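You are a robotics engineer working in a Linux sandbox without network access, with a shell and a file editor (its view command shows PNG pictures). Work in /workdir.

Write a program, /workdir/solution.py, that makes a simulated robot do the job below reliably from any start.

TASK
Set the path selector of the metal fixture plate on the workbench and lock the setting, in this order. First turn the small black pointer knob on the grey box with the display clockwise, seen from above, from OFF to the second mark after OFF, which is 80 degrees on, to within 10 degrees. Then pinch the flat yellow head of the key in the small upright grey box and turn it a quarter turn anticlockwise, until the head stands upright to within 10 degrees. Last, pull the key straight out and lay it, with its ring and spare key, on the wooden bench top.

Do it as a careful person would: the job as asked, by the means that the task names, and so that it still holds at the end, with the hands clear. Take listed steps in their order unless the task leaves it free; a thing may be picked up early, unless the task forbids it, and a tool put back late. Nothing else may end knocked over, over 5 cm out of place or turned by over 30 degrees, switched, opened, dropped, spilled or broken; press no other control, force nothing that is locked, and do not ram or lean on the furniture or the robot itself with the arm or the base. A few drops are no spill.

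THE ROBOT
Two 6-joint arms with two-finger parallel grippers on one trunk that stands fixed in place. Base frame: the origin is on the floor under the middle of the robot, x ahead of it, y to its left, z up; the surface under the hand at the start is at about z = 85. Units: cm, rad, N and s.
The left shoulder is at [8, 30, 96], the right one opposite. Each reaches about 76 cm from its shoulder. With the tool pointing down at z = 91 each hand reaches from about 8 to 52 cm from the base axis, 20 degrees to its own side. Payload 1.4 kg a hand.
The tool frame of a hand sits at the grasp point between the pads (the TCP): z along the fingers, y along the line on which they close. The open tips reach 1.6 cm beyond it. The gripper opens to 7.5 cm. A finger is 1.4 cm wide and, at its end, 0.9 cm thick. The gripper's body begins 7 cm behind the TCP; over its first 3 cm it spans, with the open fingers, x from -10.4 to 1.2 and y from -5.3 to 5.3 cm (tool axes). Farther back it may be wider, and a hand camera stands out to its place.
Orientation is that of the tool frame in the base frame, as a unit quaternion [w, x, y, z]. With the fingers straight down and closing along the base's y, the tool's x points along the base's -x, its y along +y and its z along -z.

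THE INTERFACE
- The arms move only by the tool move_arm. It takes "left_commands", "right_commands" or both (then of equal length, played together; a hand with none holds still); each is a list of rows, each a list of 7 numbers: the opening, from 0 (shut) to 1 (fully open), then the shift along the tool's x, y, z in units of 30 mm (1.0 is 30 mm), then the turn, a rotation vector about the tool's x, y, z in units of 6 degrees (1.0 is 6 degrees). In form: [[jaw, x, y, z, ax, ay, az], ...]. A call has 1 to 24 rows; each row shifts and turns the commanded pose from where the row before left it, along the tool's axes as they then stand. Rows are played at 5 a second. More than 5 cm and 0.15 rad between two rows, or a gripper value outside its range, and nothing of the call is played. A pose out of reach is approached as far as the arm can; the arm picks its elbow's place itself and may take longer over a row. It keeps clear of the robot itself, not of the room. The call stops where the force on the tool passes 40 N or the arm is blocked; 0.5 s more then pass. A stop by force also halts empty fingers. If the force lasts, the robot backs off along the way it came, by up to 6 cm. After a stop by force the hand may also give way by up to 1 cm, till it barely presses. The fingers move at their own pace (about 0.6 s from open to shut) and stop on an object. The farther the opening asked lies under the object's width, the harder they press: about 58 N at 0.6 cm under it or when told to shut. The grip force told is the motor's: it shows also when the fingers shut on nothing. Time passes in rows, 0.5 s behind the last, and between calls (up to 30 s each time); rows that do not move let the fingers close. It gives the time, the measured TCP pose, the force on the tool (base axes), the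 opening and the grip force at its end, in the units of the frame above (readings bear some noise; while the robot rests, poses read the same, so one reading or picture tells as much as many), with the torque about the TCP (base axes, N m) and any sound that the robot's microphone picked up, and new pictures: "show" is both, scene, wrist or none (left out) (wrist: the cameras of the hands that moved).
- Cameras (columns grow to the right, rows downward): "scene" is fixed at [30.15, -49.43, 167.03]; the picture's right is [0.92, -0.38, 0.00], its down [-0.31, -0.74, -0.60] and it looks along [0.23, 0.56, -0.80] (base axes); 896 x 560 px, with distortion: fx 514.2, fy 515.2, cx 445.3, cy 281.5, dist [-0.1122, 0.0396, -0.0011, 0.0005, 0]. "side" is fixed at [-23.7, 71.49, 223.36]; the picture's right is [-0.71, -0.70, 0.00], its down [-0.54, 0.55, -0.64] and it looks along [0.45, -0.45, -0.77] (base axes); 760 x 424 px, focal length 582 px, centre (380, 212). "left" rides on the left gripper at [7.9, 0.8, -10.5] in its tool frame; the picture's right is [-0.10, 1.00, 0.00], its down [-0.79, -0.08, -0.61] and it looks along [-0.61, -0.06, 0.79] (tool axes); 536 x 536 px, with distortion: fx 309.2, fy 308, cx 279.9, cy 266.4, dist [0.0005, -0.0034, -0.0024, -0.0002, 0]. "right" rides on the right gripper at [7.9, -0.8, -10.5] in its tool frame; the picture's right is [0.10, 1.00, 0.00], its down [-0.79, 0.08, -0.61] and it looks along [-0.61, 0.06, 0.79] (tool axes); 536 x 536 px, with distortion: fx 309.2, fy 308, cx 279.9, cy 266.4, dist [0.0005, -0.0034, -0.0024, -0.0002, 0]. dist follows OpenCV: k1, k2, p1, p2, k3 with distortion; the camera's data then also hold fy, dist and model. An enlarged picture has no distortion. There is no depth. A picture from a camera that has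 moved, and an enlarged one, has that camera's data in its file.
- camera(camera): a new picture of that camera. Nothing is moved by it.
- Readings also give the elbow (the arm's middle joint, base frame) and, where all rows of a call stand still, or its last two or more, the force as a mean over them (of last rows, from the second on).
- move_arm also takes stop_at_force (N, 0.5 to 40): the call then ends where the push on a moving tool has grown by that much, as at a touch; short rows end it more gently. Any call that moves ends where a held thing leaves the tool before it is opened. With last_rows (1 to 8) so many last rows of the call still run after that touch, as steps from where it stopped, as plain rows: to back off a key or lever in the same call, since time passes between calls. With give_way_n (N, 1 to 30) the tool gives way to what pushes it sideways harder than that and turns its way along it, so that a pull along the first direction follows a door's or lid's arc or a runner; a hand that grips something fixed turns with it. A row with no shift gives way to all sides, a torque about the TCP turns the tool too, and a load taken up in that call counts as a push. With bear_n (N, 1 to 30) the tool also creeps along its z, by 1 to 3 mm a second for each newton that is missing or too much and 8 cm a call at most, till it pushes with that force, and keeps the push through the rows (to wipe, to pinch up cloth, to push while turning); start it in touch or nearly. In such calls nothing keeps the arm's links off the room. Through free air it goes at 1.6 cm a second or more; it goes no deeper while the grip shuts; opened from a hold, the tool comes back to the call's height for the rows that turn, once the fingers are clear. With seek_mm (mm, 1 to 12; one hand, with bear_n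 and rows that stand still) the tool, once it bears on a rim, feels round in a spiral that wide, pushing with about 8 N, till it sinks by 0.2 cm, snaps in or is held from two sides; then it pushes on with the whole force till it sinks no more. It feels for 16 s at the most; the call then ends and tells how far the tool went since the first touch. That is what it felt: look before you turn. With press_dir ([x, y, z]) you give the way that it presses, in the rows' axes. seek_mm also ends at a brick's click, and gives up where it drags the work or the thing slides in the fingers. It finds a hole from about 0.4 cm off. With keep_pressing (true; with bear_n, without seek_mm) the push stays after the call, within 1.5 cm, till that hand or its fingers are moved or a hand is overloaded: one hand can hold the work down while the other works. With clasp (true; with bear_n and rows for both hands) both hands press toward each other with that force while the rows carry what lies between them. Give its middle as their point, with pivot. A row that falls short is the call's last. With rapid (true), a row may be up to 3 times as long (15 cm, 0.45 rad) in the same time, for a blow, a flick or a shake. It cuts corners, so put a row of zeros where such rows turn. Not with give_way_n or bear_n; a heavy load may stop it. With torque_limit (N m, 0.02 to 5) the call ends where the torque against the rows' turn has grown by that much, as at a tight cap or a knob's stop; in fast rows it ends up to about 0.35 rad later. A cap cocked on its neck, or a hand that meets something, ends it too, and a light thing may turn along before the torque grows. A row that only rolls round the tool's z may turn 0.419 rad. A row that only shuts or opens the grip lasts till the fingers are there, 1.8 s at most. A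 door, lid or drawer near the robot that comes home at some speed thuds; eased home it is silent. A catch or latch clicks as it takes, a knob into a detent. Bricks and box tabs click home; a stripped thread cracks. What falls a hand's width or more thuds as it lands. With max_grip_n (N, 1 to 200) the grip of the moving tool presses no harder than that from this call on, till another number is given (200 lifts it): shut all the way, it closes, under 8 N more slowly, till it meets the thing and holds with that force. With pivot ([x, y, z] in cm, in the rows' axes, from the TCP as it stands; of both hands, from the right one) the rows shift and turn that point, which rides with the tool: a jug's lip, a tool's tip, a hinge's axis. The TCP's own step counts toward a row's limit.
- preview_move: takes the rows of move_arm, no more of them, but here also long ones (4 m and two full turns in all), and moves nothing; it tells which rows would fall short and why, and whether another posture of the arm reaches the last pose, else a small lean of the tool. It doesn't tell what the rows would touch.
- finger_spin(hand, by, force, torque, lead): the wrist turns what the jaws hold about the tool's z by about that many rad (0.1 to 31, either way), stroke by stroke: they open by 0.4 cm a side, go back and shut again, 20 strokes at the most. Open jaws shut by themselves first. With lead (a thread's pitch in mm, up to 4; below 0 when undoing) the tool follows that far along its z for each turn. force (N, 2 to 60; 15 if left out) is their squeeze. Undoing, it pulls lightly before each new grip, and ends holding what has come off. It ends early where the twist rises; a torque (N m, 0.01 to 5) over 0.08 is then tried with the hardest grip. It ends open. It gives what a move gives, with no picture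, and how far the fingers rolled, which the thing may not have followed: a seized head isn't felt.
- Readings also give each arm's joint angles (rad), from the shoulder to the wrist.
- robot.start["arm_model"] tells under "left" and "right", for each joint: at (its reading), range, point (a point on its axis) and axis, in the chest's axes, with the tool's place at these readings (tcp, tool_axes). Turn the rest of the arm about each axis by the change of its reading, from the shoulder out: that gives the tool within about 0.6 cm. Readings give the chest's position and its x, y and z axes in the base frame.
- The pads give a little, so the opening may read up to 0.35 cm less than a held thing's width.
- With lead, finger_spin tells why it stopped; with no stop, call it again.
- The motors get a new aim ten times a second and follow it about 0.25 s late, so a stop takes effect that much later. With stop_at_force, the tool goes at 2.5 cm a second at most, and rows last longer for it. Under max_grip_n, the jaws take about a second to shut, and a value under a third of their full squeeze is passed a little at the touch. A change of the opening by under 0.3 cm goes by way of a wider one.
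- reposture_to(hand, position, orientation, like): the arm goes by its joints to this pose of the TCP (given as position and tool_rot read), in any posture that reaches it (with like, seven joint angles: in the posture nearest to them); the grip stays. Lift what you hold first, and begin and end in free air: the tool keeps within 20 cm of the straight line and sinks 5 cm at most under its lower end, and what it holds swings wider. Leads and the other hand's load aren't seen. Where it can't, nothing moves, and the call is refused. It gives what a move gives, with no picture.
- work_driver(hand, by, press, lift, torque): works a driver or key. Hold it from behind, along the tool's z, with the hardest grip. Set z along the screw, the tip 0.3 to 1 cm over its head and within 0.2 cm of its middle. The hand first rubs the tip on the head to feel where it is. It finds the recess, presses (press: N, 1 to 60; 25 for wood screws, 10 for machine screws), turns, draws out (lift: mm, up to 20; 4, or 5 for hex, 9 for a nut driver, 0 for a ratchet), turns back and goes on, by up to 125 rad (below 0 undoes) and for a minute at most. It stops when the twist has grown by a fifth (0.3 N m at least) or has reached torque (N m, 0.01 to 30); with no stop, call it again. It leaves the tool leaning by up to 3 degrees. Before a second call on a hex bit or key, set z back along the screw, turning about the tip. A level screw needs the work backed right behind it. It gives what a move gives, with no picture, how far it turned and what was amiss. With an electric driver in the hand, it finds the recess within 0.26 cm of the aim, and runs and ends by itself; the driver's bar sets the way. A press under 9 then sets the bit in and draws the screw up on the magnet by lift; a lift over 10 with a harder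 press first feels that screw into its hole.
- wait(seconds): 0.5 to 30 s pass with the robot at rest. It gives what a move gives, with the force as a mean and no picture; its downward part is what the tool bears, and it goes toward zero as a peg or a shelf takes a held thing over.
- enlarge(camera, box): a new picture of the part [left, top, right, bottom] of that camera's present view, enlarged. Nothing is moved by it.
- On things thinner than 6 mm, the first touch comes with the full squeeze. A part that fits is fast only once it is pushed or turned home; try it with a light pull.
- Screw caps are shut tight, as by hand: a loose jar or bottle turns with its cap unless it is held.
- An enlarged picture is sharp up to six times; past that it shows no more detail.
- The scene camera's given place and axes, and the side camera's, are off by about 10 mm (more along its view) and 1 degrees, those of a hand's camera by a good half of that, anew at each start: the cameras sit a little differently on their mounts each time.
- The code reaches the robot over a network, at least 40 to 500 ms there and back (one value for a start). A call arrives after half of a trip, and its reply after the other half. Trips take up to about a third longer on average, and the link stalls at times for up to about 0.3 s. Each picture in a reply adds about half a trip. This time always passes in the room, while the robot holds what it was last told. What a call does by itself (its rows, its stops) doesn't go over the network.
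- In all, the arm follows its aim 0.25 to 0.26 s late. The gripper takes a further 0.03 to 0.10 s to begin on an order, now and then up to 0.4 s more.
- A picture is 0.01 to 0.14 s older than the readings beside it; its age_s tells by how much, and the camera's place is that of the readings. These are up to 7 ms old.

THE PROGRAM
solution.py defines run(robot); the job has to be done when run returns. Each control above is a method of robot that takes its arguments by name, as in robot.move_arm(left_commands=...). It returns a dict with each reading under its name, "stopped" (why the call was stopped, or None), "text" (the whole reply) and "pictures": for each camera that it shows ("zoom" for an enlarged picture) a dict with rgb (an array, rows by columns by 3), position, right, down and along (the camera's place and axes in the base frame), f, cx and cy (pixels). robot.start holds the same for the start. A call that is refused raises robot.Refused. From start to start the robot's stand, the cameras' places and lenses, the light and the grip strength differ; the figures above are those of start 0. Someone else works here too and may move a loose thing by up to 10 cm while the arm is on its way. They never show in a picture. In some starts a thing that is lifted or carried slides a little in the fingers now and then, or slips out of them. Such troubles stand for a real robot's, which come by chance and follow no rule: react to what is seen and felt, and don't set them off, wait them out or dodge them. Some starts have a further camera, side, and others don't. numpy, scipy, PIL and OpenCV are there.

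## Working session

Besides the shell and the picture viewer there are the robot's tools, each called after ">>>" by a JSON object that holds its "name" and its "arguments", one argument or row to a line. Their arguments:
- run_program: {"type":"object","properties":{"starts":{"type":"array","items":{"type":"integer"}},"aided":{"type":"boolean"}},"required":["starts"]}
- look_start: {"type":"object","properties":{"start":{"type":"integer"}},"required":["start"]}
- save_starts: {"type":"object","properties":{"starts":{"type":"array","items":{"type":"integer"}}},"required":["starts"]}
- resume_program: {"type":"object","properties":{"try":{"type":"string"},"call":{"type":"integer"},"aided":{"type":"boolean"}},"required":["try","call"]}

Start 0 reads:
time_s: 0.0
left_position: [39.72, 30.03, 88.51]
left_tool_rot: [0.001, 0.0, 1.0, -0.003]
left_ft_force: [0.1, 0.1, -0.3]
left_ft_torque: [-0.01, 0.01, -0.01]
left_gripper_width: 7.5
left_gripper_force: 0.1
left_joint angles: [-0.003, 0.466, 0.0, 1.627, 1.047, 1.564, -0.003]
left_elbow: [19.55, 30.08, 119.56]
right_position: [39.79, -30.2, 88.45]
right_tool_rot: [0.002, -0.002, 1.0, -0.005]
right_ft_force: [-0.5, 0.0, -0.3]
right_ft_torque: [-0.02, -0.01, -0.01]
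right_gripper_width: 7.52
right_gripper_force: 0.1
right_joint angles: [0.0, 0.468, 0.0, 1.628, 1.044, 1.581, -0.005]
right_elbow: [19.94, -30.05, 119.76]
chest position: [0.01, 0.0, 96.01]
chest axes: [[1.0, 0.0, 0.0], [0.0, 1.0, 0.0], [0.0, 0.0, 1.0]]
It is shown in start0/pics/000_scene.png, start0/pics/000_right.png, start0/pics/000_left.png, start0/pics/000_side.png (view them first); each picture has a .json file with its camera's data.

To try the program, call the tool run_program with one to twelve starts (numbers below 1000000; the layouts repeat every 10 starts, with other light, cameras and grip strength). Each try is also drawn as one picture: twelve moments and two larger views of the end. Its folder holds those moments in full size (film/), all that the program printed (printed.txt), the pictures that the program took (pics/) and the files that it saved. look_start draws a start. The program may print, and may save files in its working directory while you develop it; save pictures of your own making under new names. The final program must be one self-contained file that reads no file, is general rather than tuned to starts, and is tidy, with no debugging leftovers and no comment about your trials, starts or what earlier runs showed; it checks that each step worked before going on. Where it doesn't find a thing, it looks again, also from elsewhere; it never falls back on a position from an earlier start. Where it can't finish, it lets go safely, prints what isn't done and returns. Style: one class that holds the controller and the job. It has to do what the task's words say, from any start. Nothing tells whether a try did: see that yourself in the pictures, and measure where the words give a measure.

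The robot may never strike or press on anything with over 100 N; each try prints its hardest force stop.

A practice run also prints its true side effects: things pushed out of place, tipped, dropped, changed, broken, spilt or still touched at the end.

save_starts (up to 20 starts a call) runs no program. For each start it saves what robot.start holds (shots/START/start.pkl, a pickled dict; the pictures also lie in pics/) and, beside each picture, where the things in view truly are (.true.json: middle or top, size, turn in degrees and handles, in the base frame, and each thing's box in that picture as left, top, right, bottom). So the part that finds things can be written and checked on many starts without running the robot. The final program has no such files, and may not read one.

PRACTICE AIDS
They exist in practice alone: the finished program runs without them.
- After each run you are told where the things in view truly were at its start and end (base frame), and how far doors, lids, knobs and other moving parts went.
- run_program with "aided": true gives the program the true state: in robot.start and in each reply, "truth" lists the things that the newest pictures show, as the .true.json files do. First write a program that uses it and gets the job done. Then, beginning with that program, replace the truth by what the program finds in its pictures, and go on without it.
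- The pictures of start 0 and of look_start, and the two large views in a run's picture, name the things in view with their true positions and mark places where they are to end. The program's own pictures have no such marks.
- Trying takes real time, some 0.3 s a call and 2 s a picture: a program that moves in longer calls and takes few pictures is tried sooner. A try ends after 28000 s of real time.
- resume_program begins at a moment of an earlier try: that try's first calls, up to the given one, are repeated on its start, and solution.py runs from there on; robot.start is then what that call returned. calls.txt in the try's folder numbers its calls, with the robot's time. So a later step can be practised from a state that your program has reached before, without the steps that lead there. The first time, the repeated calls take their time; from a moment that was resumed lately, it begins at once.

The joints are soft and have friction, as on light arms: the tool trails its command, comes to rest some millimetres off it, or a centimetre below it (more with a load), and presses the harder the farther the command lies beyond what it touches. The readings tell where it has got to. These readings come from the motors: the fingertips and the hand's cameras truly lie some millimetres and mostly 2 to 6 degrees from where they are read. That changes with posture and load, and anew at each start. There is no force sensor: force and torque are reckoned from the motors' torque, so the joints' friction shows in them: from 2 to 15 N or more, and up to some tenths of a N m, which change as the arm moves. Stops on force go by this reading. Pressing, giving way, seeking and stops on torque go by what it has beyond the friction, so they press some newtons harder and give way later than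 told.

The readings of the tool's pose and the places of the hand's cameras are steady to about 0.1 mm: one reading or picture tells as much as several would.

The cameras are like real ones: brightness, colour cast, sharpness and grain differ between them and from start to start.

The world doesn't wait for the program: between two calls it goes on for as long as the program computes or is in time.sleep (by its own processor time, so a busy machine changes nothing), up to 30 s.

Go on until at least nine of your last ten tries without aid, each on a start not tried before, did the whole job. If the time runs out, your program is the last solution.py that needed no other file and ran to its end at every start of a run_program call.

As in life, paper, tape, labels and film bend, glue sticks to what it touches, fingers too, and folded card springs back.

```bash
cd /workdir; ls -la; ls -laR start0; cat start0/pics/*.json; nproc; python3 -c "import cv2, scipy, numpy; print(cv2.__version__, scipy.__version__, numpy.__version__)"
```

```text
total 16
drwxr-xr-x  4 agent agent 4096 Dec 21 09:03 .
drwxr-xr-x 22 root  root  4096 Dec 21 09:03 ..
drwxr-xr-x  2 agent agent 4096 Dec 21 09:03 pics
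drwxr-xr-x  3 agent agent 4096 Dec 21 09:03 start0
start0:
total 12
drwxr-xr-x 3 agent agent 4096 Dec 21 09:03 .
drwxr-xr-x 4 agent agent 4096 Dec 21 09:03 ..
drwxr-xr-x 2 agent agent 4096 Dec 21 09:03 pics

start0/pics:
total 1684
drwxr-xr-x 2 agent agent   4096 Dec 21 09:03 .
drwxr-xr-x 3 agent agent   4096 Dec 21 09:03 ..
-rw-r--r-- 1 agent agent    277 Jan  1  1970 000_left.json
-rw-r--r-- 1 agent agent 302035 Jan  1  1970 000_left.png
-rw-r--r-- 1 agent agent    275 Jan  1  1970 000_right.json
-rw-r--r-- 1 agent agent 302304 Jan  1  1970 000_right.png
-rw-r--r-- 1 agent agent    274 Jan  1  1970 000_scene.json
-rw-r--r-- 1 agent agent 656726 Jan  1  1970 000_scene.png
-rw-r--r-- 1 agent agent    196 Jan  1  1970 000_side.json
-rw-r--r-- 1 agent agent 433056 Jan  1  1970 000_side.png
{"position": [31.62, 30.85, 99.06], "right": [0.0972, 0.9953, -0.0073], "down": [0.7861, -0.0723, 0.6139], "along": [0.6104, -0.0654, -0.7893], "f": 309.2, "cx": 279.9, "cy": 266.4, "fy": 308.0, "dist": [0.0005, -0.0034, -0.0024, -0.0002, 0], "model": "radial", "age_s": 0.074}{"position": [31.88, -30.88, 98.92], "right": [-0.103, 0.9946, -0.0105], "down": [0.7847, 0.0877, 0.6137], "along": [0.6113, 0.055, -0.7895], "f": 309.2, "cx": 279.9, "cy": 266.4, "fy": 308.0, "dist": [0.0005, -0.0034, -0.0024, -0.0002, 0], "model": "radial", "age_s": 0.079}{"position": [30.15, -49.43, 167.03], "right": [0.923, -0.3848, 0.0], "down": [-0.3071, -0.7366, -0.6026], "along": [0.2319, 0.5562, -0.798], "f": 514.2, "cx": 445.3, "cy": 281.5, "fy": 515.2, "dist": [-0.1122, 0.0396, -0.0011, 0.0005, 0], "model": "radial", "age_s": 0.062}{"position": [-23.7, 71.49, 223.36], "right": [-0.713, -0.7012, 0.0], "down": [-0.5408, 0.5499, -0.6365], "along": [0.4463, -0.4538, -0.7713], "f": 582.5, "cx": 380.0, "cy": 212.0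, "age_s": 0.084}2
4.12.0 1.16.1 2.3.5
```

View /workdir/start0/pics/000_scene.png

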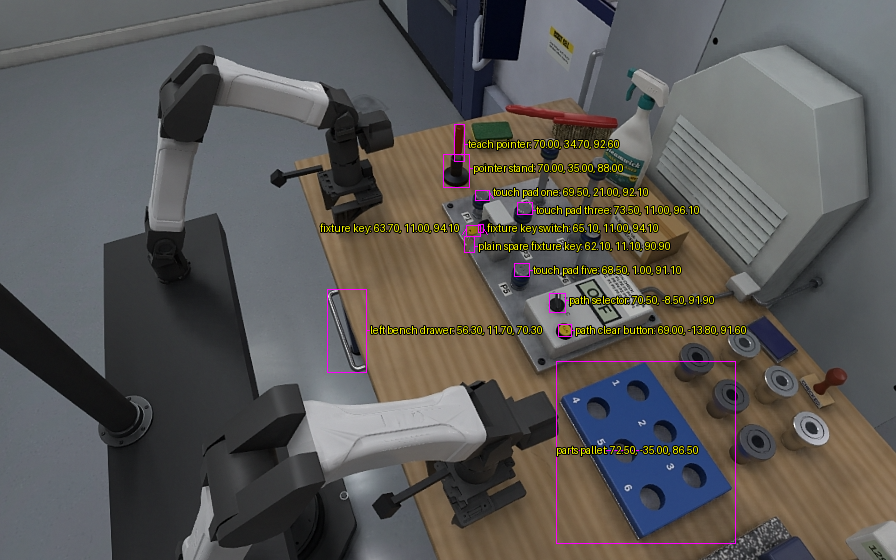

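View /workdir/start0/pics/000_right.png

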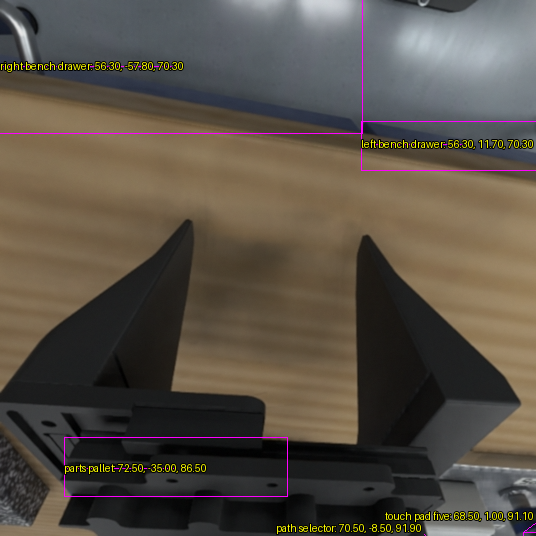

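View /workdir/start0/pics/000_left.png

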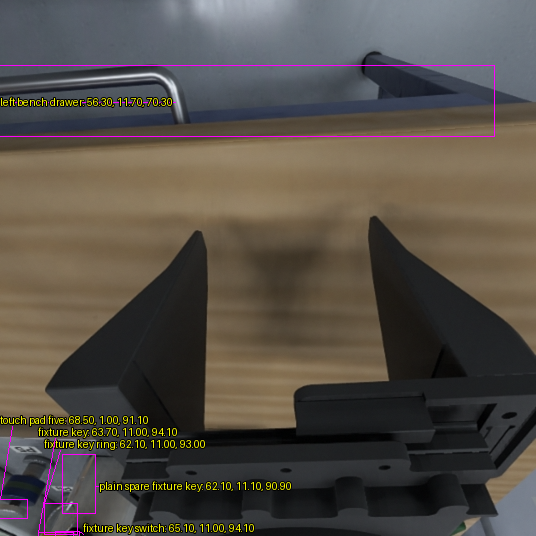

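View /workdir/start0/pics/000_side.png

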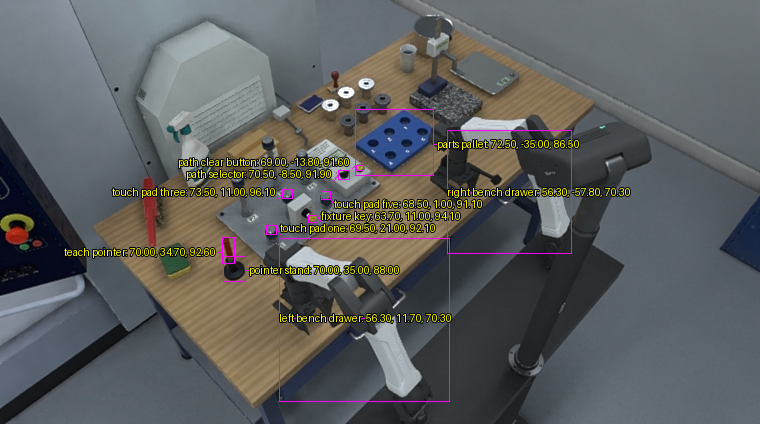

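>>> {"name": "save_starts", "arguments": {
  "starts": [0,1,2,3,4,5,6,7,8,9,10,11,12,13,14,15,16,17,18,19]
}}

```text
shots/0: start.pkl, pics/000_scene.true.json, pics/000_right.true.json, pics/000_left.true.json, pics/000_side.true.json
shots/1: start.pkl, pics/000_scene.true.json, pics/000_right.true.json, pics/000_left.true.json, pics/000_side.true.json
shots/2: start.pkl, pics/000_scene.true.json, pics/000_right.true.json, pics/000_left.true.json, pics/000_side.true.json
shots/3: start.pkl, pics/000_scene.true.json, pics/000_right.true.json, pics/000_left.true.json, pics/000_side.true.json
shots/4: start.pkl, pics/000_scene.true.json, pics/000_right.true.json, pics/000_left.true.json, pics/000_side.true.json
shots/5: start.pkl, pics/000_scene.true.json, pics/000_right.true.json, pics/000_left.true.json, pics/000_side.true.json
shots/6: start.pkl, pics/000_scene.true.json, pics/000_right.true.json, pics/000_left.true.json, pics/000_side.true.json
shots/7: start.pkl, pics/000_scene.true.json, pics/000_right.true.json, pics/000_left.true.json, pics/000_side.true.json
shots/8: start.pkl, pics/000_scene.true.json, pics/000_right.true.json, pics/000_left.true.json, pics/000_side.true.json
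shots/9: start.pkl, pics/000_scene.true.json, pics/000_right.true.json, pics/000_left.true.json, pics/000_side.true.json
shots/10: start.pkl, pics/000_scene.true.json, pics/000_right.true.json, pics/000_left.true.json, pics/000_side.true.json
shots/11: start.pkl, pics/000_scene.true.json, pics/000_right.true.json, pics/000_left.true.json, pics/000_side.true.json
shots/12: start.pkl, pics/000_scene.true.json, pics/000_right.true.json, pics/000_left.true.json, pics/000_side.true.json
shots/13: start.pkl, pics/000_scene.true.json, pics/000_right.true.json, pics/000_left.true.json, pics/000_side.true.json
shots/14: start.pkl, pics/000_scene.true.json, pics/000_right.true.json, pics/000_left.true.json, pics/000_side.true.json
shots/15: start.pkl, pics/000_scene.true.json, pics/000_right.true.json, pics/000_left.true.json, pics/000_side.true.json
shots/16: start.pkl, pics/000_scene.true.json, pics/000_right.true.json, pics/000_left.true.json, pics/000_side.true.json
shots/17: start.pkl, pics/000_scene.true.json, pics/000_right.true.json, pics/000_left.true.json, pics/000_side.true.json
shots/18: start.pkl, pics/000_scene.true.json, pics/000_right.true.json, pics/000_left.true.json, pics/000_side.true.json
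shots/19: start.pkl, pics/000_scene.true.json, pics/000_right.true.json, pics/000_left.true.json, pics/000_side.true.json
```

```bash
cd /workdir; ls -la shots/0 shots/0/pics; cat shots/0/pics/000_scene.true.json; echo; python3 -c "
import pickle, numpy as np
d=pickle.load(open('shots/0/start.pkl','rb'))
for k,v in d.items():
    if k=='pictures':
        for c,p in v.items():
            print(c,{a:(b.shape if hasattr(b,'shape') else b) for a,b in p.items()})
    else: print(k,':',v)
"
```

```text
shots/0:
total 4116
drwxr-xr-x  3 agent agent    4096 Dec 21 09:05 .
drwxr-xr-x 22 agent agent    4096 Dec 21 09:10 ..
drwxr-xr-x  2 agent agent    4096 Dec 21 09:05 pics
-rw-r--r--  1 agent agent 4201179 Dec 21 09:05 start.pkl

shots/0/pics:
total 1724
drwxr-xr-x 2 agent agent   4096 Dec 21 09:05 .
drwxr-xr-x 3 agent agent   4096 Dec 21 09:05 ..
-rw-r--r-- 1 agent agent    277 Jan  1  1970 000_left.json
-rw-r--r-- 1 agent agent 308979 Jan  1  1970 000_left.png
-rw-r--r-- 1 agent agent   2514 Jan  1  1970 000_left.true.json
-rw-r--r-- 1 agent agent    275 Jan  1  1970 000_right.json
-rw-r--r-- 1 agent agent 311090 Jan  1  1970 000_right.png
-rw-r--r-- 1 agent agent   2494 Jan  1  1970 000_right.true.json
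-rw-r--r-- 1 agent agent    274 Jan  1  1970 000_scene.json
-rw-r--r-- 1 agent agent 666891 Jan  1  1970 000_scene.png
-rw-r--r-- 1 agent agent   2700 Jan  1  1970 000_scene.true.json
-rw-r--r-- 1 agent agent    196 Jan  1  1970 000_side.json
-rw-r--r-- 1 agent agent 431858 Jan  1  1970 000_side.png
-rw-r--r-- 1 agent agent   2671 Jan  1  1970 000_side.true.json
{"time_s": 0.0, "things": [{"name": "path selector", "centre": [70.5, -8.5, 91.9], "handles": [[70.5, -8.5, 92.4]], "moves": "turns", "axis": [0.0, 0.0, -1.0], "pivot": [70.5, -8.5, 91.1], "now": 0.0, "shut_open": [0.0, 120.0], "box": [549, 293, 565, 312]}, {"name": "fixture key switch", "centre": [65.1, 11.0, 94.1], "moves": "turns", "axis": [1.0, 0.0, 0.0], "pivot": [66.1, 11.0, 94.1], "now": 90.0, "shut_open": [0.0, 90.0], "box": [478, 224, 483, 232]}, {"name": "plain spare fixture key", "centre": [62.1, 11.1, 90.9], "moves": "turns", "axis": [0.0, -1.0, -0.02], "pivot": [62.1, 11.0, 91.9], "now": 0.0, "shut_open": [0.0, 80.0], "box": [464, 236, 474, 252]}, {"name": "fixture key ring", "centre": [62.1, 11.0, 93.0], "moves": "turns", "axis": [-1.0, 0.0, 0.0], "pivot": [62.1, 11.0, 94.1], "now": 88.7, "shut_open": [0.0, 360.0]}, {"name": "fixture key", "centre": [63.7, 11.0, 94.1], "size": [0.4, 2.1, 4.3], "yaw": -3.0, "tilt": 90, "foot_top_z": [93.9, 94.3], "box": [466, 225, 480, 236]}, {"name": "left bench drawer", "centre": [56.3, 11.7, 70.3], "handles": [[34.2, 11.7, 74.0]], "moves": "slides", "axis": [-1.0, 0.0, 0.0], "now": 0.0, "shut_open": [0.0, 40.0], "box": [327, 289, 366, 372]}, {"name": "pointer stand", "centre": [70.0, 35.0, 88.0], "size": [6.0, 6.0, 6.0], "yaw": -90.0, "tilt": 0, "foot_top_z": [85.0, 91.0], "box": [443, 154, 469, 187]}, {"name": "teach pointer", "centre": [70.0, 34.7, 92.6], "size":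 [1.8, 1.8, 14.5], "yaw": -90.0, "tilt": 2, "foot_top_z": [85.4, 99.9], "box": [454, 124, 464, 161]}, {"name": "touch pad one", "centre": [69.5, 21.0, 92.1], "handles": [[69.5, 21.0, 92.5]], "moves": "slides", "axis": [0.0, 0.0, -1.0], "now": -0.0, "shut_open": [0.0, 0.5], "box": [475, 190, 489, 200]}, {"name": "parts pallet", "centre": [72.5, -35.0, 86.5], "size": [24.0, 17.0, 3.0], "yaw": -90.0, "tilt": 0, "foot_top_z": [85.0, 88.0], "box": [556, 361, 735, 543]}, {"name": "path clear button", "centre": [69.0, -13.8, 91.6], "handles": [[69.0, -13.8, 92.0]], "moves": "slides", "axis": [0.0, 0.0, -1.0], "now": -0.0, "shut_open": [0.0, 0.4], "box": [558, 324, 571, 336]}, {"name": "right bench drawer", "centre": [56.3, -57.8, 70.3], "handles": [[34.2, -57.7, 74.0]], "moves": "slides", "axis": [-1.0, 0.0, 0.0], "now": 0.0, "shut_open": [0.0, 40.0]}, {"name": "touch pad three", "centre": [73.5, 11.0, 96.1], "handles": [[73.5, 11.0, 96.5]], "moves": "slides", "axis": [0.0, 0.0, -1.0], "now": -0.0, "shut_open": [0.0, 0.5], "box": [517, 202, 532, 214]}, {"name": "touch pad five", "centre": [68.5, 1.0, 91.1], "handles": [[68.5, 1.0, 91.5]], "moves": "slides", "axis": [0.0, 0.0, -1.0], "now": -0.0, "shut_open": [0.0, 0.5], "box": [514, 263, 529, 276]}]}
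stopped : None
text : time_s: 0.0
left_position: [39.72, 30.03, 88.51]
left_tool_rot: [0.001, 0.0, 1.0, -0.003]
left_ft_force: [0.1, 0.1, -0.3]
left_ft_torque: [-0.01, 0.01, -0.01]
left_gripper_width: 7.5
left_gripper_force: 0.1
left_joint angles: [-0.003, 0.466, 0.0, 1.627, 1.047, 1.564, -0.003]
left_elbow: [19.55, 30.08, 119.56]
right_position: [39.79, -30.2, 88.45]
right_tool_rot: [0.002, -0.002, 1.0, -0.005]
right_ft_force: [-0.5, 0.0, -0.3]
right_ft_torque: [-0.02, -0.01, -0.01]
right_gripper_width: 7.52
right_gripper_force: 0.1
right_joint angles: [0.0, 0.468, 0.0, 1.628, 1.044, 1.581, -0.005]
right_elbow: [19.94, -30.05, 119.76]
chest position: [0.01, 0.0, 96.01]
chest axes: [[1.0, 0.0, 0.0], [0.0, 1.0, 0.0], [0.0, 0.0, 1.0]]
time_s : 0.0
left_position : [39.72, 30.03, 88.51]
left_tool_rot : [0.001, 0.0, 1.0, -0.003]
left_ft_force : [0.1, 0.1, -0.3]
left_ft_torque : [-0.01, 0.01, -0.01]
left_gripper_width : 7.5
left_gripper_force : 0.1
left_joint angles : [-0.003, 0.466, 0.0, 1.627, 1.047, 1.564, -0.003]
left_elbow : [19.55, 30.08, 119.56]
right_position : [39.79, -30.2, 88.45]
right_tool_rot : [0.002, -0.002, 1.0, -0.005]
right_ft_force : [-0.5, 0.0, -0.3]
right_ft_torque : [-0.02, -0.01, -0.01]
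right_gripper_width : 7.52
right_gripper_force : 0.1
right_joint angles : [0.0, 0.468, 0.0, 1.628, 1.044, 1.581, -0.005]
right_elbow : [19.94, -30.05, 119.76]
chest position : [0.01, 0.0, 96.01]
chest axes : [[1.0, 0.0, 0.0], [0.0, 1.0, 0.0], [0.0, 0.0, 1.0]]
scene {'position': (3,), 'right': (3,), 'down': (3,), 'along': (3,), 'f': 514.2, 'cx': 445.3, 'cy': 281.5, 'fy': 515.2, 'dist': (5,), 'model': 'radial', 'age_s': 0.062, 'rgb': (560, 896, 3)}
right {'position': (3,), 'right': (3,), 'down': (3,), 'along': (3,), 'f': 309.2, 'cx': 279.9, 'cy': 266.4, 'fy': 308.0, 'dist': (5,), 'model': 'radial', 'age_s': 0.079, 'rgb': (536, 536, 3)}
left {'position': (3,), 'right': (3,), 'down': (3,), 'along': (3,), 'f': 309.2, 'cx': 279.9, 'cy': 266.4, 'fy': 308.0, 'dist': (5,), 'model': 'radial', 'age_s': 0.074, 'rgb': (536, 536, 3)}
side {'position': (3,), 'right': (3,), 'down': (3,), 'along': (3,), 'f': 582.5, 'cx': 380.0, 'cy': 212.0, 'age_s': 0.084, 'rgb': (424, 760, 3)}
arm_model : {'left': {'at': [-0.00384, 0.46653, 0.0, 1.62734, 1.04632, 1.56382, -0.00419], 'range': [[-2.58309, 3.01942], [-1.53589, 2.05949], [0.0, 0.0], [0.03491, 3.05433], [-1.53589, 1.53589], [0.03491, 3.10669], [-2.05949, 2.05949]], 'point': [[6.0, 30.0, -4.09], [8.0, 30.01, 0.0], [8.0, 30.01, 0.0], [19.88, 30.05, 23.58], [44.1, 30.14, 16.54], [48.06, 30.16, 9.14], [44.11, 30.12, 5.61]], 'axis': [[0.0, 0.0, -1.0], [-0.0039, 1.0, 0.0], [0.0, 0.0, 0.0], [-0.0039, 1.0, 0.0], [-0.0039, 1.0, 0.0], [1.0, 0.0039, 0.0013], [-0.0013, 0.007, 1.0]], 'slides': [False, False, False, False, False, False, False], 'tcp': [39.73, 30.03, -7.5], 'tool_axes': [[-1.0, 0.0003, -0.0013], [0.0003, 1.0, -0.007], [0.0013, -0.007, -1.0]]}, 'right': {'at': [-0.00035, 0.46775, 0.0, 1.62787, 1.04283, 1.58074, -0.00524], 'range': [[-2.58309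, 3.01942], [-1.53589, 2.05949], [0.0, 0.0], [0.03491, 3.05433], [-1.53589, 1.53589], [0.03491, 3.10669], [-2.05949, 2.05949]], 'point': [[6.0, -30.0, -4.09], [8.0, -30.0, 0.0], [8.0, -30.0, 0.0], [19.9, -30.0, 23.56], [44.11, -30.01, 16.48], [48.08, -30.02, 9.09], [44.15, -30.05, 5.55]], 'axis': [[0.0, 0.0, 1.0], [0.0004, 1.0, 0.0], [0.0, 0.0, 0.0], [0.0004, 1.0, 0.0], [0.0004, 1.0, 0.0], [-1.0, 0.0004, -0.0031], [0.0031, -0.01, -0.9999]], 'slides': [False, False, False, False, False, False, False], 'tcp': [39.79, -30.2, -7.56], 'tool_axes': [[-1.0, -0.0048, -0.003], [-0.0048, 0.9999, -0.01], [0.0031, -0.01, -0.9999]]}}
```

```bash
cd /workdir; python3 -c "
import json,pickle
for s in range(20):
    t=json.load(open(f'shots/{s}/pics/000_scene.true.json'))['things']
    d=pickle.load(open(f'shots/{s}/start.pkl','rb'))
    print('==',s, list(d['pictures']), d['pictures']['scene']['position'], d['pictures']['scene']['along'],d['pictures']['scene']['f'], d['left_position'], d['right_position'], d['chest position'])
    for x in t:
        if x['name'] in('path selector','fixture key switch','fixture key','touch pad one','touch pad five','touch pad three','parts pallet','pointer stand','path clear button'):
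            print('   ',x['name'],x['centre'],x.get('axis'),x.get('now'),x.get('yaw'),x.get('box'))
"
python3 -c "
from PIL import Image
for k in range(2):
  W=Image.new('RGB',(896*2,560*3))
  for i in range(6):
    W.paste(Image.open(f'/workdir/shots/{k*6+i}/pics/000_scene.png'),((i%2)*896,(i//2)*560))
  W.save(f'/tmp/m{k}.png')
"
```

```text
== 0 ['scene', 'right', 'left', 'side'] [ 30.15 -49.43 167.03] [ 0.2319  0.5562 -0.798 ] 514.2 [39.72, 30.03, 88.51] [39.79, -30.2, 88.45] [0.01, 0.0, 96.01]
    path selector [70.5, -8.5, 91.9] [0.0, 0.0, -1.0] 0.0 None [549, 293, 565, 312]
    fixture key switch [65.1, 11.0, 94.1] [1.0, 0.0, 0.0] 90.0 None [478, 224, 483, 232]
    fixture key [63.7, 11.0, 94.1] None None -3.0 [466, 225, 480, 236]
    pointer stand [70.0, 35.0, 88.0] None None -90.0 [443, 154, 469, 187]
    touch pad one [69.5, 21.0, 92.1] [0.0, 0.0, -1.0] -0.0 None [475, 190, 489, 200]
    parts pallet [72.5, -35.0, 86.5] None None -90.0 [556, 361, 735, 543]
    path clear button [69.0, -13.8, 91.6] [0.0, 0.0, -1.0] -0.0 None [558, 324, 571, 336]
    touch pad three [73.5, 11.0, 96.1] [0.0, 0.0, -1.0] -0.0 None [517, 202, 532, 214]
    touch pad five [68.5, 1.0, 91.1] [0.0, 0.0, -1.0] -0.0 None [514, 263, 529, 276]
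== 1 ['scene', 'right', 'left', 'side'] [ 21.9   41.31 170.42] [ 0.2754 -0.4809 -0.8324] 540.5 [39.75, 30.05, 88.51] [39.79, -30.08, 88.44] [0.01, 0.01, 96.01]
    path selector [65.5, -13.5, 91.9] [0.0, 0.0, -1.0] 0.0 None [376, 203, 394, 218]
    fixture key switch [60.1, 6.0, 94.1] [1.0, 0.0, 0.0] 90.0 None [348, 286, 355, 296]
    pointer stand [65.0, 30.0, 88.0] None None -90.0 [229, 390, 266, 431]
    path clear button [64.0, -18.8, 91.6] [0.0, 0.0, -1.0] -0.0 None [401, 191, 412, 200]
    touch pad one [64.5, 16.0, 92.1] [0.0, 0.0, -1.0] -0.0 None [284, 321, 302, 336]
    parts pallet [67.5, -40.0, 86.5] None None -90.0 [383, 103, 492, 198]
    fixture key [58.7, 6.0, 94.1] None None -3.0 [352, 288, 368, 302]
    touch pad five [63.5, -4.0, 91.1] [0.0, 0.0, -1.0] -0.0 None [359, 244, 374, 258]
    touch pad three [68.5, 6.0, 96.1] [0.0, 0.0, -1.0] -0.0 None [298, 254, 314, 269]
== 2 ['scene', 'right', 'left', 'side'] [  0.55 -74.46 180.7 ] [ 0.3743  0.6306 -0.6798] 681.0 [39.7, 29.79, 88.55] [39.76, -29.75, 88.42] [-0.0, 0.0, 96.01]
    path selector [65.5, -8.5, 91.9] [0.0, 0.0, -1.0] 0.0 None [561, 299, 576, 317]
    fixture key switch [60.1, 11.0, 94.1] [1.0, 0.0, 0.0] 90.0 None [481, 248, 487, 257]
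    pointer stand [65.0, 35.0, 88.0] None None -90.0 [434, 192, 460, 225]
    touch pad one [64.5, 21.0, 92.1] [0.0, 0.0, -1.0] -0.0 None [473, 220, 486, 230]
    fixture key [58.7, 11.0, 94.1] None None -3.0 [471, 251, 485, 259]
    parts pallet [67.5, -35.0, 86.5] None None -90.0 [586, 351, 761, 505]
    path clear button [64.0, -13.8, 91.6] [0.0, 0.0, -1.0] -0.0 None [574, 325, 587, 334]
    touch pad three [68.5, 11.0, 96.1] [0.0, 0.0, -1.0] -0.0 None [516, 224, 530, 234]
    touch pad five [63.5, 1.0, 91.1] [0.0, 0.0, -1.0] -0.0 None [523, 279, 537, 291]
== 3 ['scene', 'right', 'left', 'side'] [ 54.02 -69.17 147.2 ] [-0.0192  0.8751 -0.4836] 681.0 [39.8, 30.07, 88.5] [39.92, -30.04, 88.44] [0.01, 0.01, 95.99]
    path selector [70.5, -8.5, 91.9] [0.0, 0.0, -1.0] 0.0 None [572, 434, 596, 462]
    fixture key switch [65.1, 11.0, 94.1] [1.0, 0.0, 0.0] 90.0 None [520, 336, 523, 348]
    fixture key [63.7, 11.0, 94.1] None None -3.0 [503, 336, 521, 347]
    pointer stand [70.0, 35.0, 88.0] None None -90.0 [523, 277, 558, 318]
    touch pad one [69.5, 21.0, 92.1] [0.0, 0.0, -1.0] -0.0 None [542, 311, 556, 313]
    parts pallet [72.5, -35.0, 86.5] None None -90.0 [538, 567, 698, 577]
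    path clear button [69.0, -13.8, 91.6] [0.0, 0.0, -1.0] -0.0 None [568, 473, 588, 488]
    touch pad three [73.5, 11.0, 96.1] [0.0, 0.0, -1.0] -0.0 None [579, 324, 598, 337]
    touch pad five [68.5, 1.0, 91.1] [0.0, 0.0, -1.0] -0.0 None [547, 394, 569, 411]
== 4 ['scene', 'right', 'left', 'side'] [ 24.51  53.48 161.55] [ 0.2305 -0.62   -0.75  ] 539.4 [39.76, 30.06, 88.57] [39.78, -29.8, 88.45] [0.0, -0.0, 96.01]
    path selector [65.5, -13.5, 91.9] [0.0, 0.0, -1.0] 0.0 None [362, 211, 378, 226]
    fixture key switch [60.1, 6.0, 94.1] [1.0, 0.0, 0.0] 90.0 None [350, 287, 357, 296]
    pointer stand [65.0, 30.0, 88.0] None None -90.0 [241, 403, 282, 448]
    path clear button [64.0, -18.8, 91.6] [0.0, 0.0, -1.0] -0.0 None [383, 199, 394, 207]
    touch pad one [64.5, 16.0, 92.1] [0.0, 0.0, -1.0] -0.0 None [290, 327, 308, 343]
    parts pallet [67.5, -40.0, 86.5] None None -90.0 [358, 124, 463, 206]
    fixture key [58.7, 6.0, 94.1] None None -3.0 [354, 288, 369, 301]
    touch pad five [63.5, -4.0, 91.1] [0.0, 0.0, -1.0] -0.0 None [351, 250, 367, 263]
    touch pad three [68.5, 6.0, 96.1] [0.0, 0.0, -1.0] -0.0 None [294, 262, 311, 276]
== 5 ['scene', 'right', 'left', 'side'] [ 25.73 -61.17 152.97] [ 0.2386  0.7202 -0.6514] 525.5 [39.35, 29.74, 88.73] [39.76, -29.85, 88.44] [-0.01, -0.01, 96.0]
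    path selector [65.5, -8.5, 91.9] [0.0, 0.0, -1.0] 0.0 None [565, 297, 582, 317]
    fixture key switch [60.1, 11.0, 94.1] [1.0, 0.0, 0.0] 90.0 None [493, 234, 499, 244]
    pointer stand [65.0, 35.0, 88.0] None None -90.0 [465, 183, 491, 215]
    touch pad one [64.5, 21.0, 92.1] [0.0, 0.0, -1.0] -0.0 None [493, 209, 507, 218]
    fixture key [58.7, 11.0, 94.1] None None -3.0 [481, 236, 496, 245]
    parts pallet [67.5, -35.0, 86.5] None None -90.0 [572, 370, 782, 564]
    path clear button [64.0, -13.8, 91.6] [0.0, 0.0, -1.0] -0.0 None [575, 328, 589, 337]
    touch pad three [68.5, 11.0, 96.1] [0.0, 0.0, -1.0] -0.0 None [534, 215, 549, 226]
    touch pad five [63.5, 1.0, 91.1] [0.0, 0.0, -1.0] -0.0 None [530, 273, 546, 285]
== 6 ['scene', 'right', 'left', 'side'] [ 23.09  60.3  200.93] [ 0.2271 -0.4723 -0.8517] 681.0 [39.82, 29.62, 88.48] [39.97, -30.32, 88.43] [0.0, -0.01, 96.01]
    path selector [70.5, -8.5, 91.9] [0.0, 0.0, -1.0] 0.0 None [388, 221, 403, 237]
    fixture key switch [65.1, 11.0, 94.1] [1.0, 0.0, 0.0] 90.0 None [369, 306, 376, 316]
    fixture key [63.7, 11.0, 94.1] None None -3.0 [372, 308, 387, 320]
    pointer stand [70.0, 35.0, 88.0] None None -90.0 [265, 407, 300, 443]
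    touch pad one [69.5, 21.0, 92.1] [0.0, 0.0, -1.0] -0.0 None [313, 341, 328, 356]
    parts pallet [72.5, -35.0, 86.5] None None -90.0 [388, 108, 503, 210]
    path clear button [69.0, -13.8, 91.6] [0.0, 0.0, -1.0] -0.0 None [409, 208, 420, 217]
    touch pad three [73.5, 11.0, 96.1] [0.0, 0.0, -1.0] -0.0 None [320, 278, 336, 293]
    touch pad five [68.5, 1.0, 91.1] [0.0, 0.0, -1.0] -0.0 None [374, 263, 389, 276]
== 7 ['scene', 'right', 'left', 'side'] [-28.52  83.93 213.4 ] [ 0.4558 -0.5403 -0.7073] 681.0 [39.62, 29.99, 88.53] [39.42, -30.19, 88.44] [0.02, 0.01, 95.99]
    path selector [65.5, -13.5, 91.9] [0.0, 0.0, -1.0] 0.0 None [416, 225, 428, 235]
    fixture key switch [60.1, 6.0, 94.1] [1.0, 0.0, 0.0] 90.0 None [385, 271, 391, 278]
    pointer stand [65.0, 30.0, 88.0] None None -90.0 [293, 325, 319, 354]
    path clear button [64.0, -18.8, 91.6] [0.0, 0.0, -1.0] -0.0 None [435, 220, 444, 225]
    touch pad one [64.5, 16.0, 92.1] [0.0, 0.0, -1.0] -0.0 None [340, 288, 351, 298]
    parts pallet [67.5, -40.0, 86.5] None None -90.0 [429, 161, 519, 231]
    fixture key [58.7, 6.0, 94.1] None None -3.0 [388, 274, 398, 281]
    touch pad five [63.5, -4.0, 91.1] [0.0, 0.0, -1.0] -0.0 None [398, 250, 409, 258]
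    touch pad three [68.5, 6.0, 96.1] [0.0, 0.0, -1.0] -0.0 None [355, 248, 366, 257]
== 8 ['scene', 'right', 'left', 'side'] [  5.09 -64.61 191.77] [ 0.3345  0.5437 -0.7697] 681.0 [39.68, 29.76, 88.49] [39.6, -29.79, 88.46] [-0.0, -0.01, 95.99]
    path selector [65.5, -8.5, 91.9] [0.0, 0.0, -1.0] 0.0 None [543, 278, 558, 297]
    fixture key switch [60.1, 11.0, 94.1] [1.0, 0.0, 0.0] 90.0 None [462, 225, 468, 233]
    pointer stand [65.0, 35.0, 88.0] None None -90.0 [414, 159, 440, 191]
    touch pad one [64.5, 21.0, 92.1] [0.0, 0.0, -1.0] -0.0 None [453, 190, 466, 202]
    fixture key [58.7, 11.0, 94.1] None None -3.0 [452, 227, 466, 238]
    parts pallet [67.5, -35.0, 86.5] None None -90.0 [576, 329, 735, 487]
    path clear button [64.0, -13.8, 91.6] [0.0, 0.0, -1.0] -0.0 None [556, 306, 569, 317]
    touch pad three [68.5, 11.0, 96.1] [0.0, 0.0, -1.0] -0.0 None [498, 198, 511, 209]
    touch pad five [63.5, 1.0, 91.1] [0.0, 0.0, -1.0] -0.0 None [505, 257, 519, 269]
== 9 ['scene', 'right', 'left', 'side'] [ 14.86 -63.12 196.86] [ 0.2856  0.5126 -0.8098] 681.0 [39.77, 29.79, 88.58] [39.77, -30.28, 88.43] [0.0, -0.01, 96.0]
    path selector [70.5, -8.5, 91.9] [0.0, 0.0, -1.0] 0.0 None [552, 281, 568, 300]
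    fixture key switch [65.1, 11.0, 94.1] [1.0, 0.0, 0.0] 90.0 None [476, 224, 482, 232]
    fixture key [63.7, 11.0, 94.1] None None -3.0 [467, 226, 480, 237]
    pointer stand [70.0, 35.0, 88.0] None None -90.0 [432, 154, 458, 186]
    touch pad one [69.5, 21.0, 92.1] [0.0, 0.0, -1.0] -0.0 None [469, 188, 482, 199]
    parts pallet [72.5, -35.0, 86.5] None None -90.0 [571, 336, 734, 493]
    path clear button [69.0, -13.8, 91.6] [0.0, 0.0, -1.0] -0.0 None [564, 310, 576, 320]
    touch pad three [73.5, 11.0, 96.1] [0.0, 0.0, -1.0] -0.0 None [512, 198, 527, 210]
    touch pad five [68.5, 1.0, 91.1] [0.0, 0.0, -1.0] -0.0 None [517, 257, 531, 269]
== 10 ['scene', 'right', 'left', 'side'] [ 85.88 -57.62 149.91] [-0.3932  0.7284 -0.5611] 681.0 [39.75, 30.1, 88.53] [39.81, -30.35, 88.43] [-0.01, -0.01, 96.0]
    path selector [70.5, -8.5, 91.9] [0.0, 0.0, -1.0] 0.0 None [519, 443, 547, 471]
    fixture key switch [65.1, 11.0, 94.1] [1.0, 0.0, 0.0] 90.0 None None
    fixture key [63.7, 11.0, 94.1] None None -3.0 [527, 316, 546, 330]
    pointer stand [70.0, 35.0, 88.0] None None -90.0 [611, 263, 650, 311]
    touch pad one [69.5, 21.0, 92.1] [0.0, 0.0, -1.0] -0.0 None [597, 301, 617, 316]
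    parts pallet [72.5, -35.0, 86.5] None None -90.0 [403, 557, 461, 578]
    path clear button [69.0, -13.8, 91.6] [0.0, 0.0, -1.0] -0.0 None [489, 477, 512, 495]
    touch pad three [73.5, 11.0, 96.1] [0.0, 0.0, -1.0] -0.0 None [606, 326, 629, 343]
    touch pad five [68.5, 1.0, 91.1] [0.0, 0.0, -1.0] -0.0 None [536, 391, 560, 410]
== 11 ['scene', 'right', 'left', 'side'] [ 20.68 -43.   168.9 ] [ 0.304   0.4827 -0.8213] 558.2 [39.77, 29.69, 88.55] [39.82, -30.3, 88.46] [0.01, -0.02, 96.01]
    path selector [65.5, -13.5, 91.9] [0.0, 0.0, -1.0] 0.0 None [566, 294, 584, 315]
    fixture key switch [60.1, 6.0, 94.1] [1.0, 0.0, 0.0] 90.0 None [475, 232, 482, 242]
    pointer stand [65.0, 30.0, 88.0] None None -90.0 [420, 156, 448, 190]
    path clear button [64.0, -18.8, 91.6] [0.0, 0.0, -1.0] -0.0 None [583, 327, 597, 339]
    touch pad one [64.5, 16.0, 92.1] [0.0, 0.0, -1.0] -0.0 None [463, 192, 478, 204]
    parts pallet [67.5, -40.0, 86.5] None None -90.0 [602, 349, 789, 541]
    fixture key [58.7, 6.0, 94.1] None None -3.0 [464, 235, 479, 247]
    touch pad five [63.5, -4.0, 91.1] [0.0, 0.0, -1.0] -0.0 None [522, 267, 539, 281]
    touch pad three [68.5, 6.0, 96.1] [0.0, 0.0, -1.0] -0.0 None [513, 201, 529, 214]
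== 12 ['scene', 'right', 'left', 'side'] [ -5.39 -62.61 188.03] [ 0.4228  0.5331 -0.7328] 681.0 [39.71, 30.01, 88.52] [39.74, -30.07, 88.43] [-0.0, 0.02, 96.01]
    path selector [65.5, -8.5, 91.9] [0.0, 0.0, -1.0] 0.0 None [552, 286, 567, 304]
    fixture key switch [60.1, 11.0, 94.1] [1.0, 0.0, 0.0] 90.0 None [467, 243, 474, 251]
    pointer stand [65.0, 35.0, 88.0] None None -90.0 [409, 185, 435, 217]
    touch pad one [64.5, 21.0, 92.1] [0.0, 0.0, -1.0] -0.0 None [452, 212, 465, 222]
    fixture key [58.7, 11.0, 94.1] None None -3.0 [458, 245, 470, 255]
    parts pallet [67.5, -35.0, 86.5] None None -90.0 [594, 328, 752, 473]
    path clear button [64.0, -13.8, 91.6] [0.0, 0.0, -1.0] -0.0 None [568, 311, 580, 320]
    touch pad three [68.5, 11.0, 96.1] [0.0, 0.0, -1.0] -0.0 None [498, 214, 511, 225]
    touch pad five [63.5, 1.0, 91.1] [0.0, 0.0, -1.0] -0.0 None [511, 269, 525, 281]
== 13 ['scene', 'right', 'left', 'side'] [ 22.34  62.81 199.02] [ 0.2341 -0.4935 -0.8377] 681.0 [39.8, 29.78, 88.47] [39.96, -29.77, 88.46] [-0.0, 0.02, 96.01]
    path selector [70.5, -8.5, 91.9] [0.0, 0.0, -1.0] 0.0 None [364, 223, 379, 239]
    fixture key switch [65.1, 11.0, 94.1] [1.0, 0.0, 0.0] 90.0 None [348, 307, 354, 317]
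    fixture key [63.7, 11.0, 94.1] None None -3.0 [352, 309, 366, 321]
    pointer stand [70.0, 35.0, 88.0] None None -90.0 [247, 412, 283, 449]
    touch pad one [69.5, 21.0, 92.1] [0.0, 0.0, -1.0] -0.0 None [293, 343, 309, 358]
    parts pallet [72.5, -35.0, 86.5] None None -90.0 [362, 111, 474, 211]
    path clear button [69.0, -13.8, 91.6] [0.0, 0.0, -1.0] -0.0 None [385, 210, 396, 219]
    touch pad three [73.5, 11.0, 96.1] [0.0, 0.0, -1.0] -0.0 None [298, 281, 314, 295]
    touch pad five [68.5, 1.0, 91.1] [0.0, 0.0, -1.0] -0.0 None [352, 265, 366, 278]
== 14 ['scene', 'right', 'left', 'side'] [ 13.97 -42.46 166.13] [ 0.4533  0.5787 -0.6779] 681.0 [39.72, 30.16, 88.52] [39.8, -30.05, 88.48] [0.01, -0.01, 95.99]
    path selector [65.5, -13.5, 91.9] [0.0, 0.0, -1.0] 0.0 None [600, 401, 622, 428]
    fixture key switch [60.1, 6.0, 94.1] [1.0, 0.0, 0.0] 90.0 None [478, 337, 488, 348]
    pointer stand [65.0, 30.0, 88.0] None None -90.0 [400, 251, 434, 294]
    path clear button [64.0, -18.8, 91.6] [0.0, 0.0, -1.0] -0.0 None [626, 441, 643, 456]
    touch pad one [64.5, 16.0, 92.1] [0.0, 0.0, -1.0] -0.0 None [457, 290, 475, 305]
    parts pallet [67.5, -40.0, 86.5] None None -90.0 [666, 459, 871, 575]
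    fixture key [58.7, 6.0, 94.1] None None -3.0 [466, 341, 484, 355]
    touch pad five [63.5, -4.0, 91.1] [0.0, 0.0, -1.0] -0.0 None [541, 375, 561, 392]
    touch pad three [68.5, 6.0, 96.1] [0.0, 0.0, -1.0] -0.0 None [522, 296, 540, 312]
== 15 ['scene', 'right', 'left', 'side'] [ 62.45 -59.25 155.77] [-0.1841  0.7628 -0.6199] 681.0 [39.36, 29.76, 88.62] [39.79, -29.75, 88.43] [-0.01, 0.02, 96.01]
    path selector [65.5, -8.5, 91.9] [0.0, 0.0, -1.0] 0.0 None [570, 437, 596, 466]
    fixture key switch [60.1, 11.0, 94.1] [1.0, 0.0, 0.0] 90.0 None [549, 313, 553, 325]
    pointer stand [65.0, 35.0, 88.0] None None -90.0 [579, 239, 616, 284]
    touch pad one [64.5, 21.0, 92.1] [0.0, 0.0, -1.0] -0.0 None [584, 283, 603, 298]
    fixture key [58.7, 11.0, 94.1] None None -3.0 [532, 311, 551, 324]
    parts pallet [67.5, -35.0, 86.5] None None -90.0 [502, 573, 523, 578]
    path clear button [64.0, -13.8, 91.6] [0.0, 0.0, -1.0] -0.0 None [555, 479, 576, 497]
    touch pad three [68.5, 11.0, 96.1] [0.0, 0.0, -1.0] -0.0 None [612, 310, 634, 327]
    touch pad five [63.5, 1.0, 91.1] [0.0, 0.0, -1.0] -0.0 None [562, 383, 584, 403]
== 16 ['scene', 'right', 'left', 'side'] [ 35.69 -65.8  150.78] [ 0.1809  0.758  -0.6267] 524.4 [39.8, 29.95, 88.53] [39.99, -30.28, 88.46] [0.01, 0.01, 95.99]
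    path selector [70.5, -8.5, 91.9] [0.0, 0.0, -1.0] 0.0 None [567, 308, 584, 329]
    fixture key switch [65.1, 11.0, 94.1] [1.0, 0.0, 0.0] 90.0 None [502, 243, 507, 252]
    fixture key [63.7, 11.0, 94.1] None None -3.0 [489, 245, 504, 253]
    pointer stand [70.0, 35.0, 88.0] None None -90.0 [481, 193, 507, 225]
    touch pad one [69.5, 21.0, 92.1] [0.0, 0.0, -1.0] -0.0 None [506, 219, 520, 228]
    parts pallet [72.5, -35.0, 86.5] None None -90.0 [566, 389, 779, 578]
    path clear button [69.0, -13.8, 91.6] [0.0, 0.0, -1.0] -0.0 None [574, 339, 589, 349]
    touch pad three [73.5, 11.0, 96.1] [0.0, 0.0, -1.0] -0.0 None [544, 226, 559, 236]
    touch pad five [68.5, 1.0, 91.1] [0.0, 0.0, -1.0] -0.0 None [535, 283, 552, 295]
== 17 ['scene', 'right', 'left', 'side'] [ 11.38  44.5  162.87] [ 0.4061 -0.5274 -0.7463] 553.6 [39.68, 29.75, 88.6] [39.46, -29.98, 88.47] [-0.01, -0.0, 96.01]
    path selector [65.5, -13.5, 91.9] [0.0, 0.0, -1.0] 0.0 None [395, 200, 413, 215]
    fixture key switch [60.1, 6.0, 94.1] [1.0, 0.0, 0.0] 90.0 None [350, 271, 359, 281]
    pointer stand [65.0, 30.0, 88.0] None None -90.0 [211, 357, 251, 401]
    path clear button [64.0, -18.8, 91.6] [0.0, 0.0, -1.0] -0.0 None [422, 192, 434, 200]
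    touch pad one [64.5, 16.0, 92.1] [0.0, 0.0, -1.0] -0.0 None [281, 297, 299, 313]
    parts pallet [67.5, -40.0, 86.5] None None -90.0 [412, 117, 533, 208]
    fixture key [58.7, 6.0, 94.1] None None -3.0 [354, 274, 368, 287]
    touch pad five [63.5, -4.0, 91.1] [0.0, 0.0, -1.0] -0.0 None [370, 236, 386, 249]
    touch pad three [68.5, 6.0, 96.1] [0.0, 0.0, -1.0] -0.0 None [305, 234, 322, 248]
== 18 ['scene', 'right', 'left', 'side'] [ 15.98  46.52 163.97] [ 0.3682 -0.5226 -0.769 ] 565.8 [39.67, 30.08, 88.44] [39.54, -29.75, 88.42] [-0.01, 0.0, 95.99]
    path selector [65.5, -8.5, 91.9] [0.0, 0.0, -1.0] 0.0 None [383, 215, 402, 231]
    fixture key switch [60.1, 11.0, 94.1] [1.0, 0.0, 0.0] 90.0 None [341, 294, 350, 305]
    pointer stand [65.0, 35.0, 88.0] None None -90.0 [200, 392, 243, 438]
    touch pad one [64.5, 21.0, 92.1] [0.0, 0.0, -1.0] -0.0 None [270, 325, 288, 341]
    fixture key [58.7, 11.0, 94.1] None None -3.0 [345, 298, 361, 311]
    parts pallet [67.5, -35.0, 86.5] None None -90.0 [398, 122, 526, 218]
    path clear button [64.0, -13.8, 91.6] [0.0, 0.0, -1.0] -0.0 None [410, 205, 423, 214]
    touch pad three [68.5, 11.0, 96.1] [0.0, 0.0, -1.0] -0.0 None [292, 258, 310, 273]
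    touch pad five [63.5, 1.0, 91.1] [0.0, 0.0, -1.0] -0.0 None [360, 254, 376, 268]
== 19 ['scene', 'right', 'left', 'side'] [ 22.55  45.47 167.37] [ 0.3253 -0.4948 -0.8058] 543.8 [39.73, 30.32, 88.56] [39.74, -30.05, 88.44] [-0.0, -0.0, 95.99]
    path selector [70.5, -8.5, 91.9] [0.0, 0.0, -1.0] 0.0 None [380, 198, 398, 214]
    fixture key switch [65.1, 11.0, 94.1] [1.0, 0.0, 0.0] 90.0 None [343, 279, 351, 288]
    pointer stand [70.0, 35.0, 88.0] None None -90.0 [214, 375, 254, 417]
    fixture key [63.7, 11.0, 94.1] None None -3.0 [347, 281, 362, 295]
    touch pad one [69.5, 21.0, 92.1] [0.0, 0.0, -1.0] -0.0 None [276, 309, 294, 325]
    parts pallet [72.5, -35.0, 86.5] None None -90.0 [393, 104, 515, 199]
    path clear button [69.0, -13.8, 91.6] [0.0, 0.0, -1.0] -0.0 None [406, 189, 417, 197]
    touch pad three [73.5, 11.0, 96.1] [0.0, 0.0, -1.0] -0.0 None [295, 244, 311, 259]
    touch pad five [68.5, 1.0, 91.1] [0.0, 0.0, -1.0] -0.0 None [359, 239, 375, 252]
```

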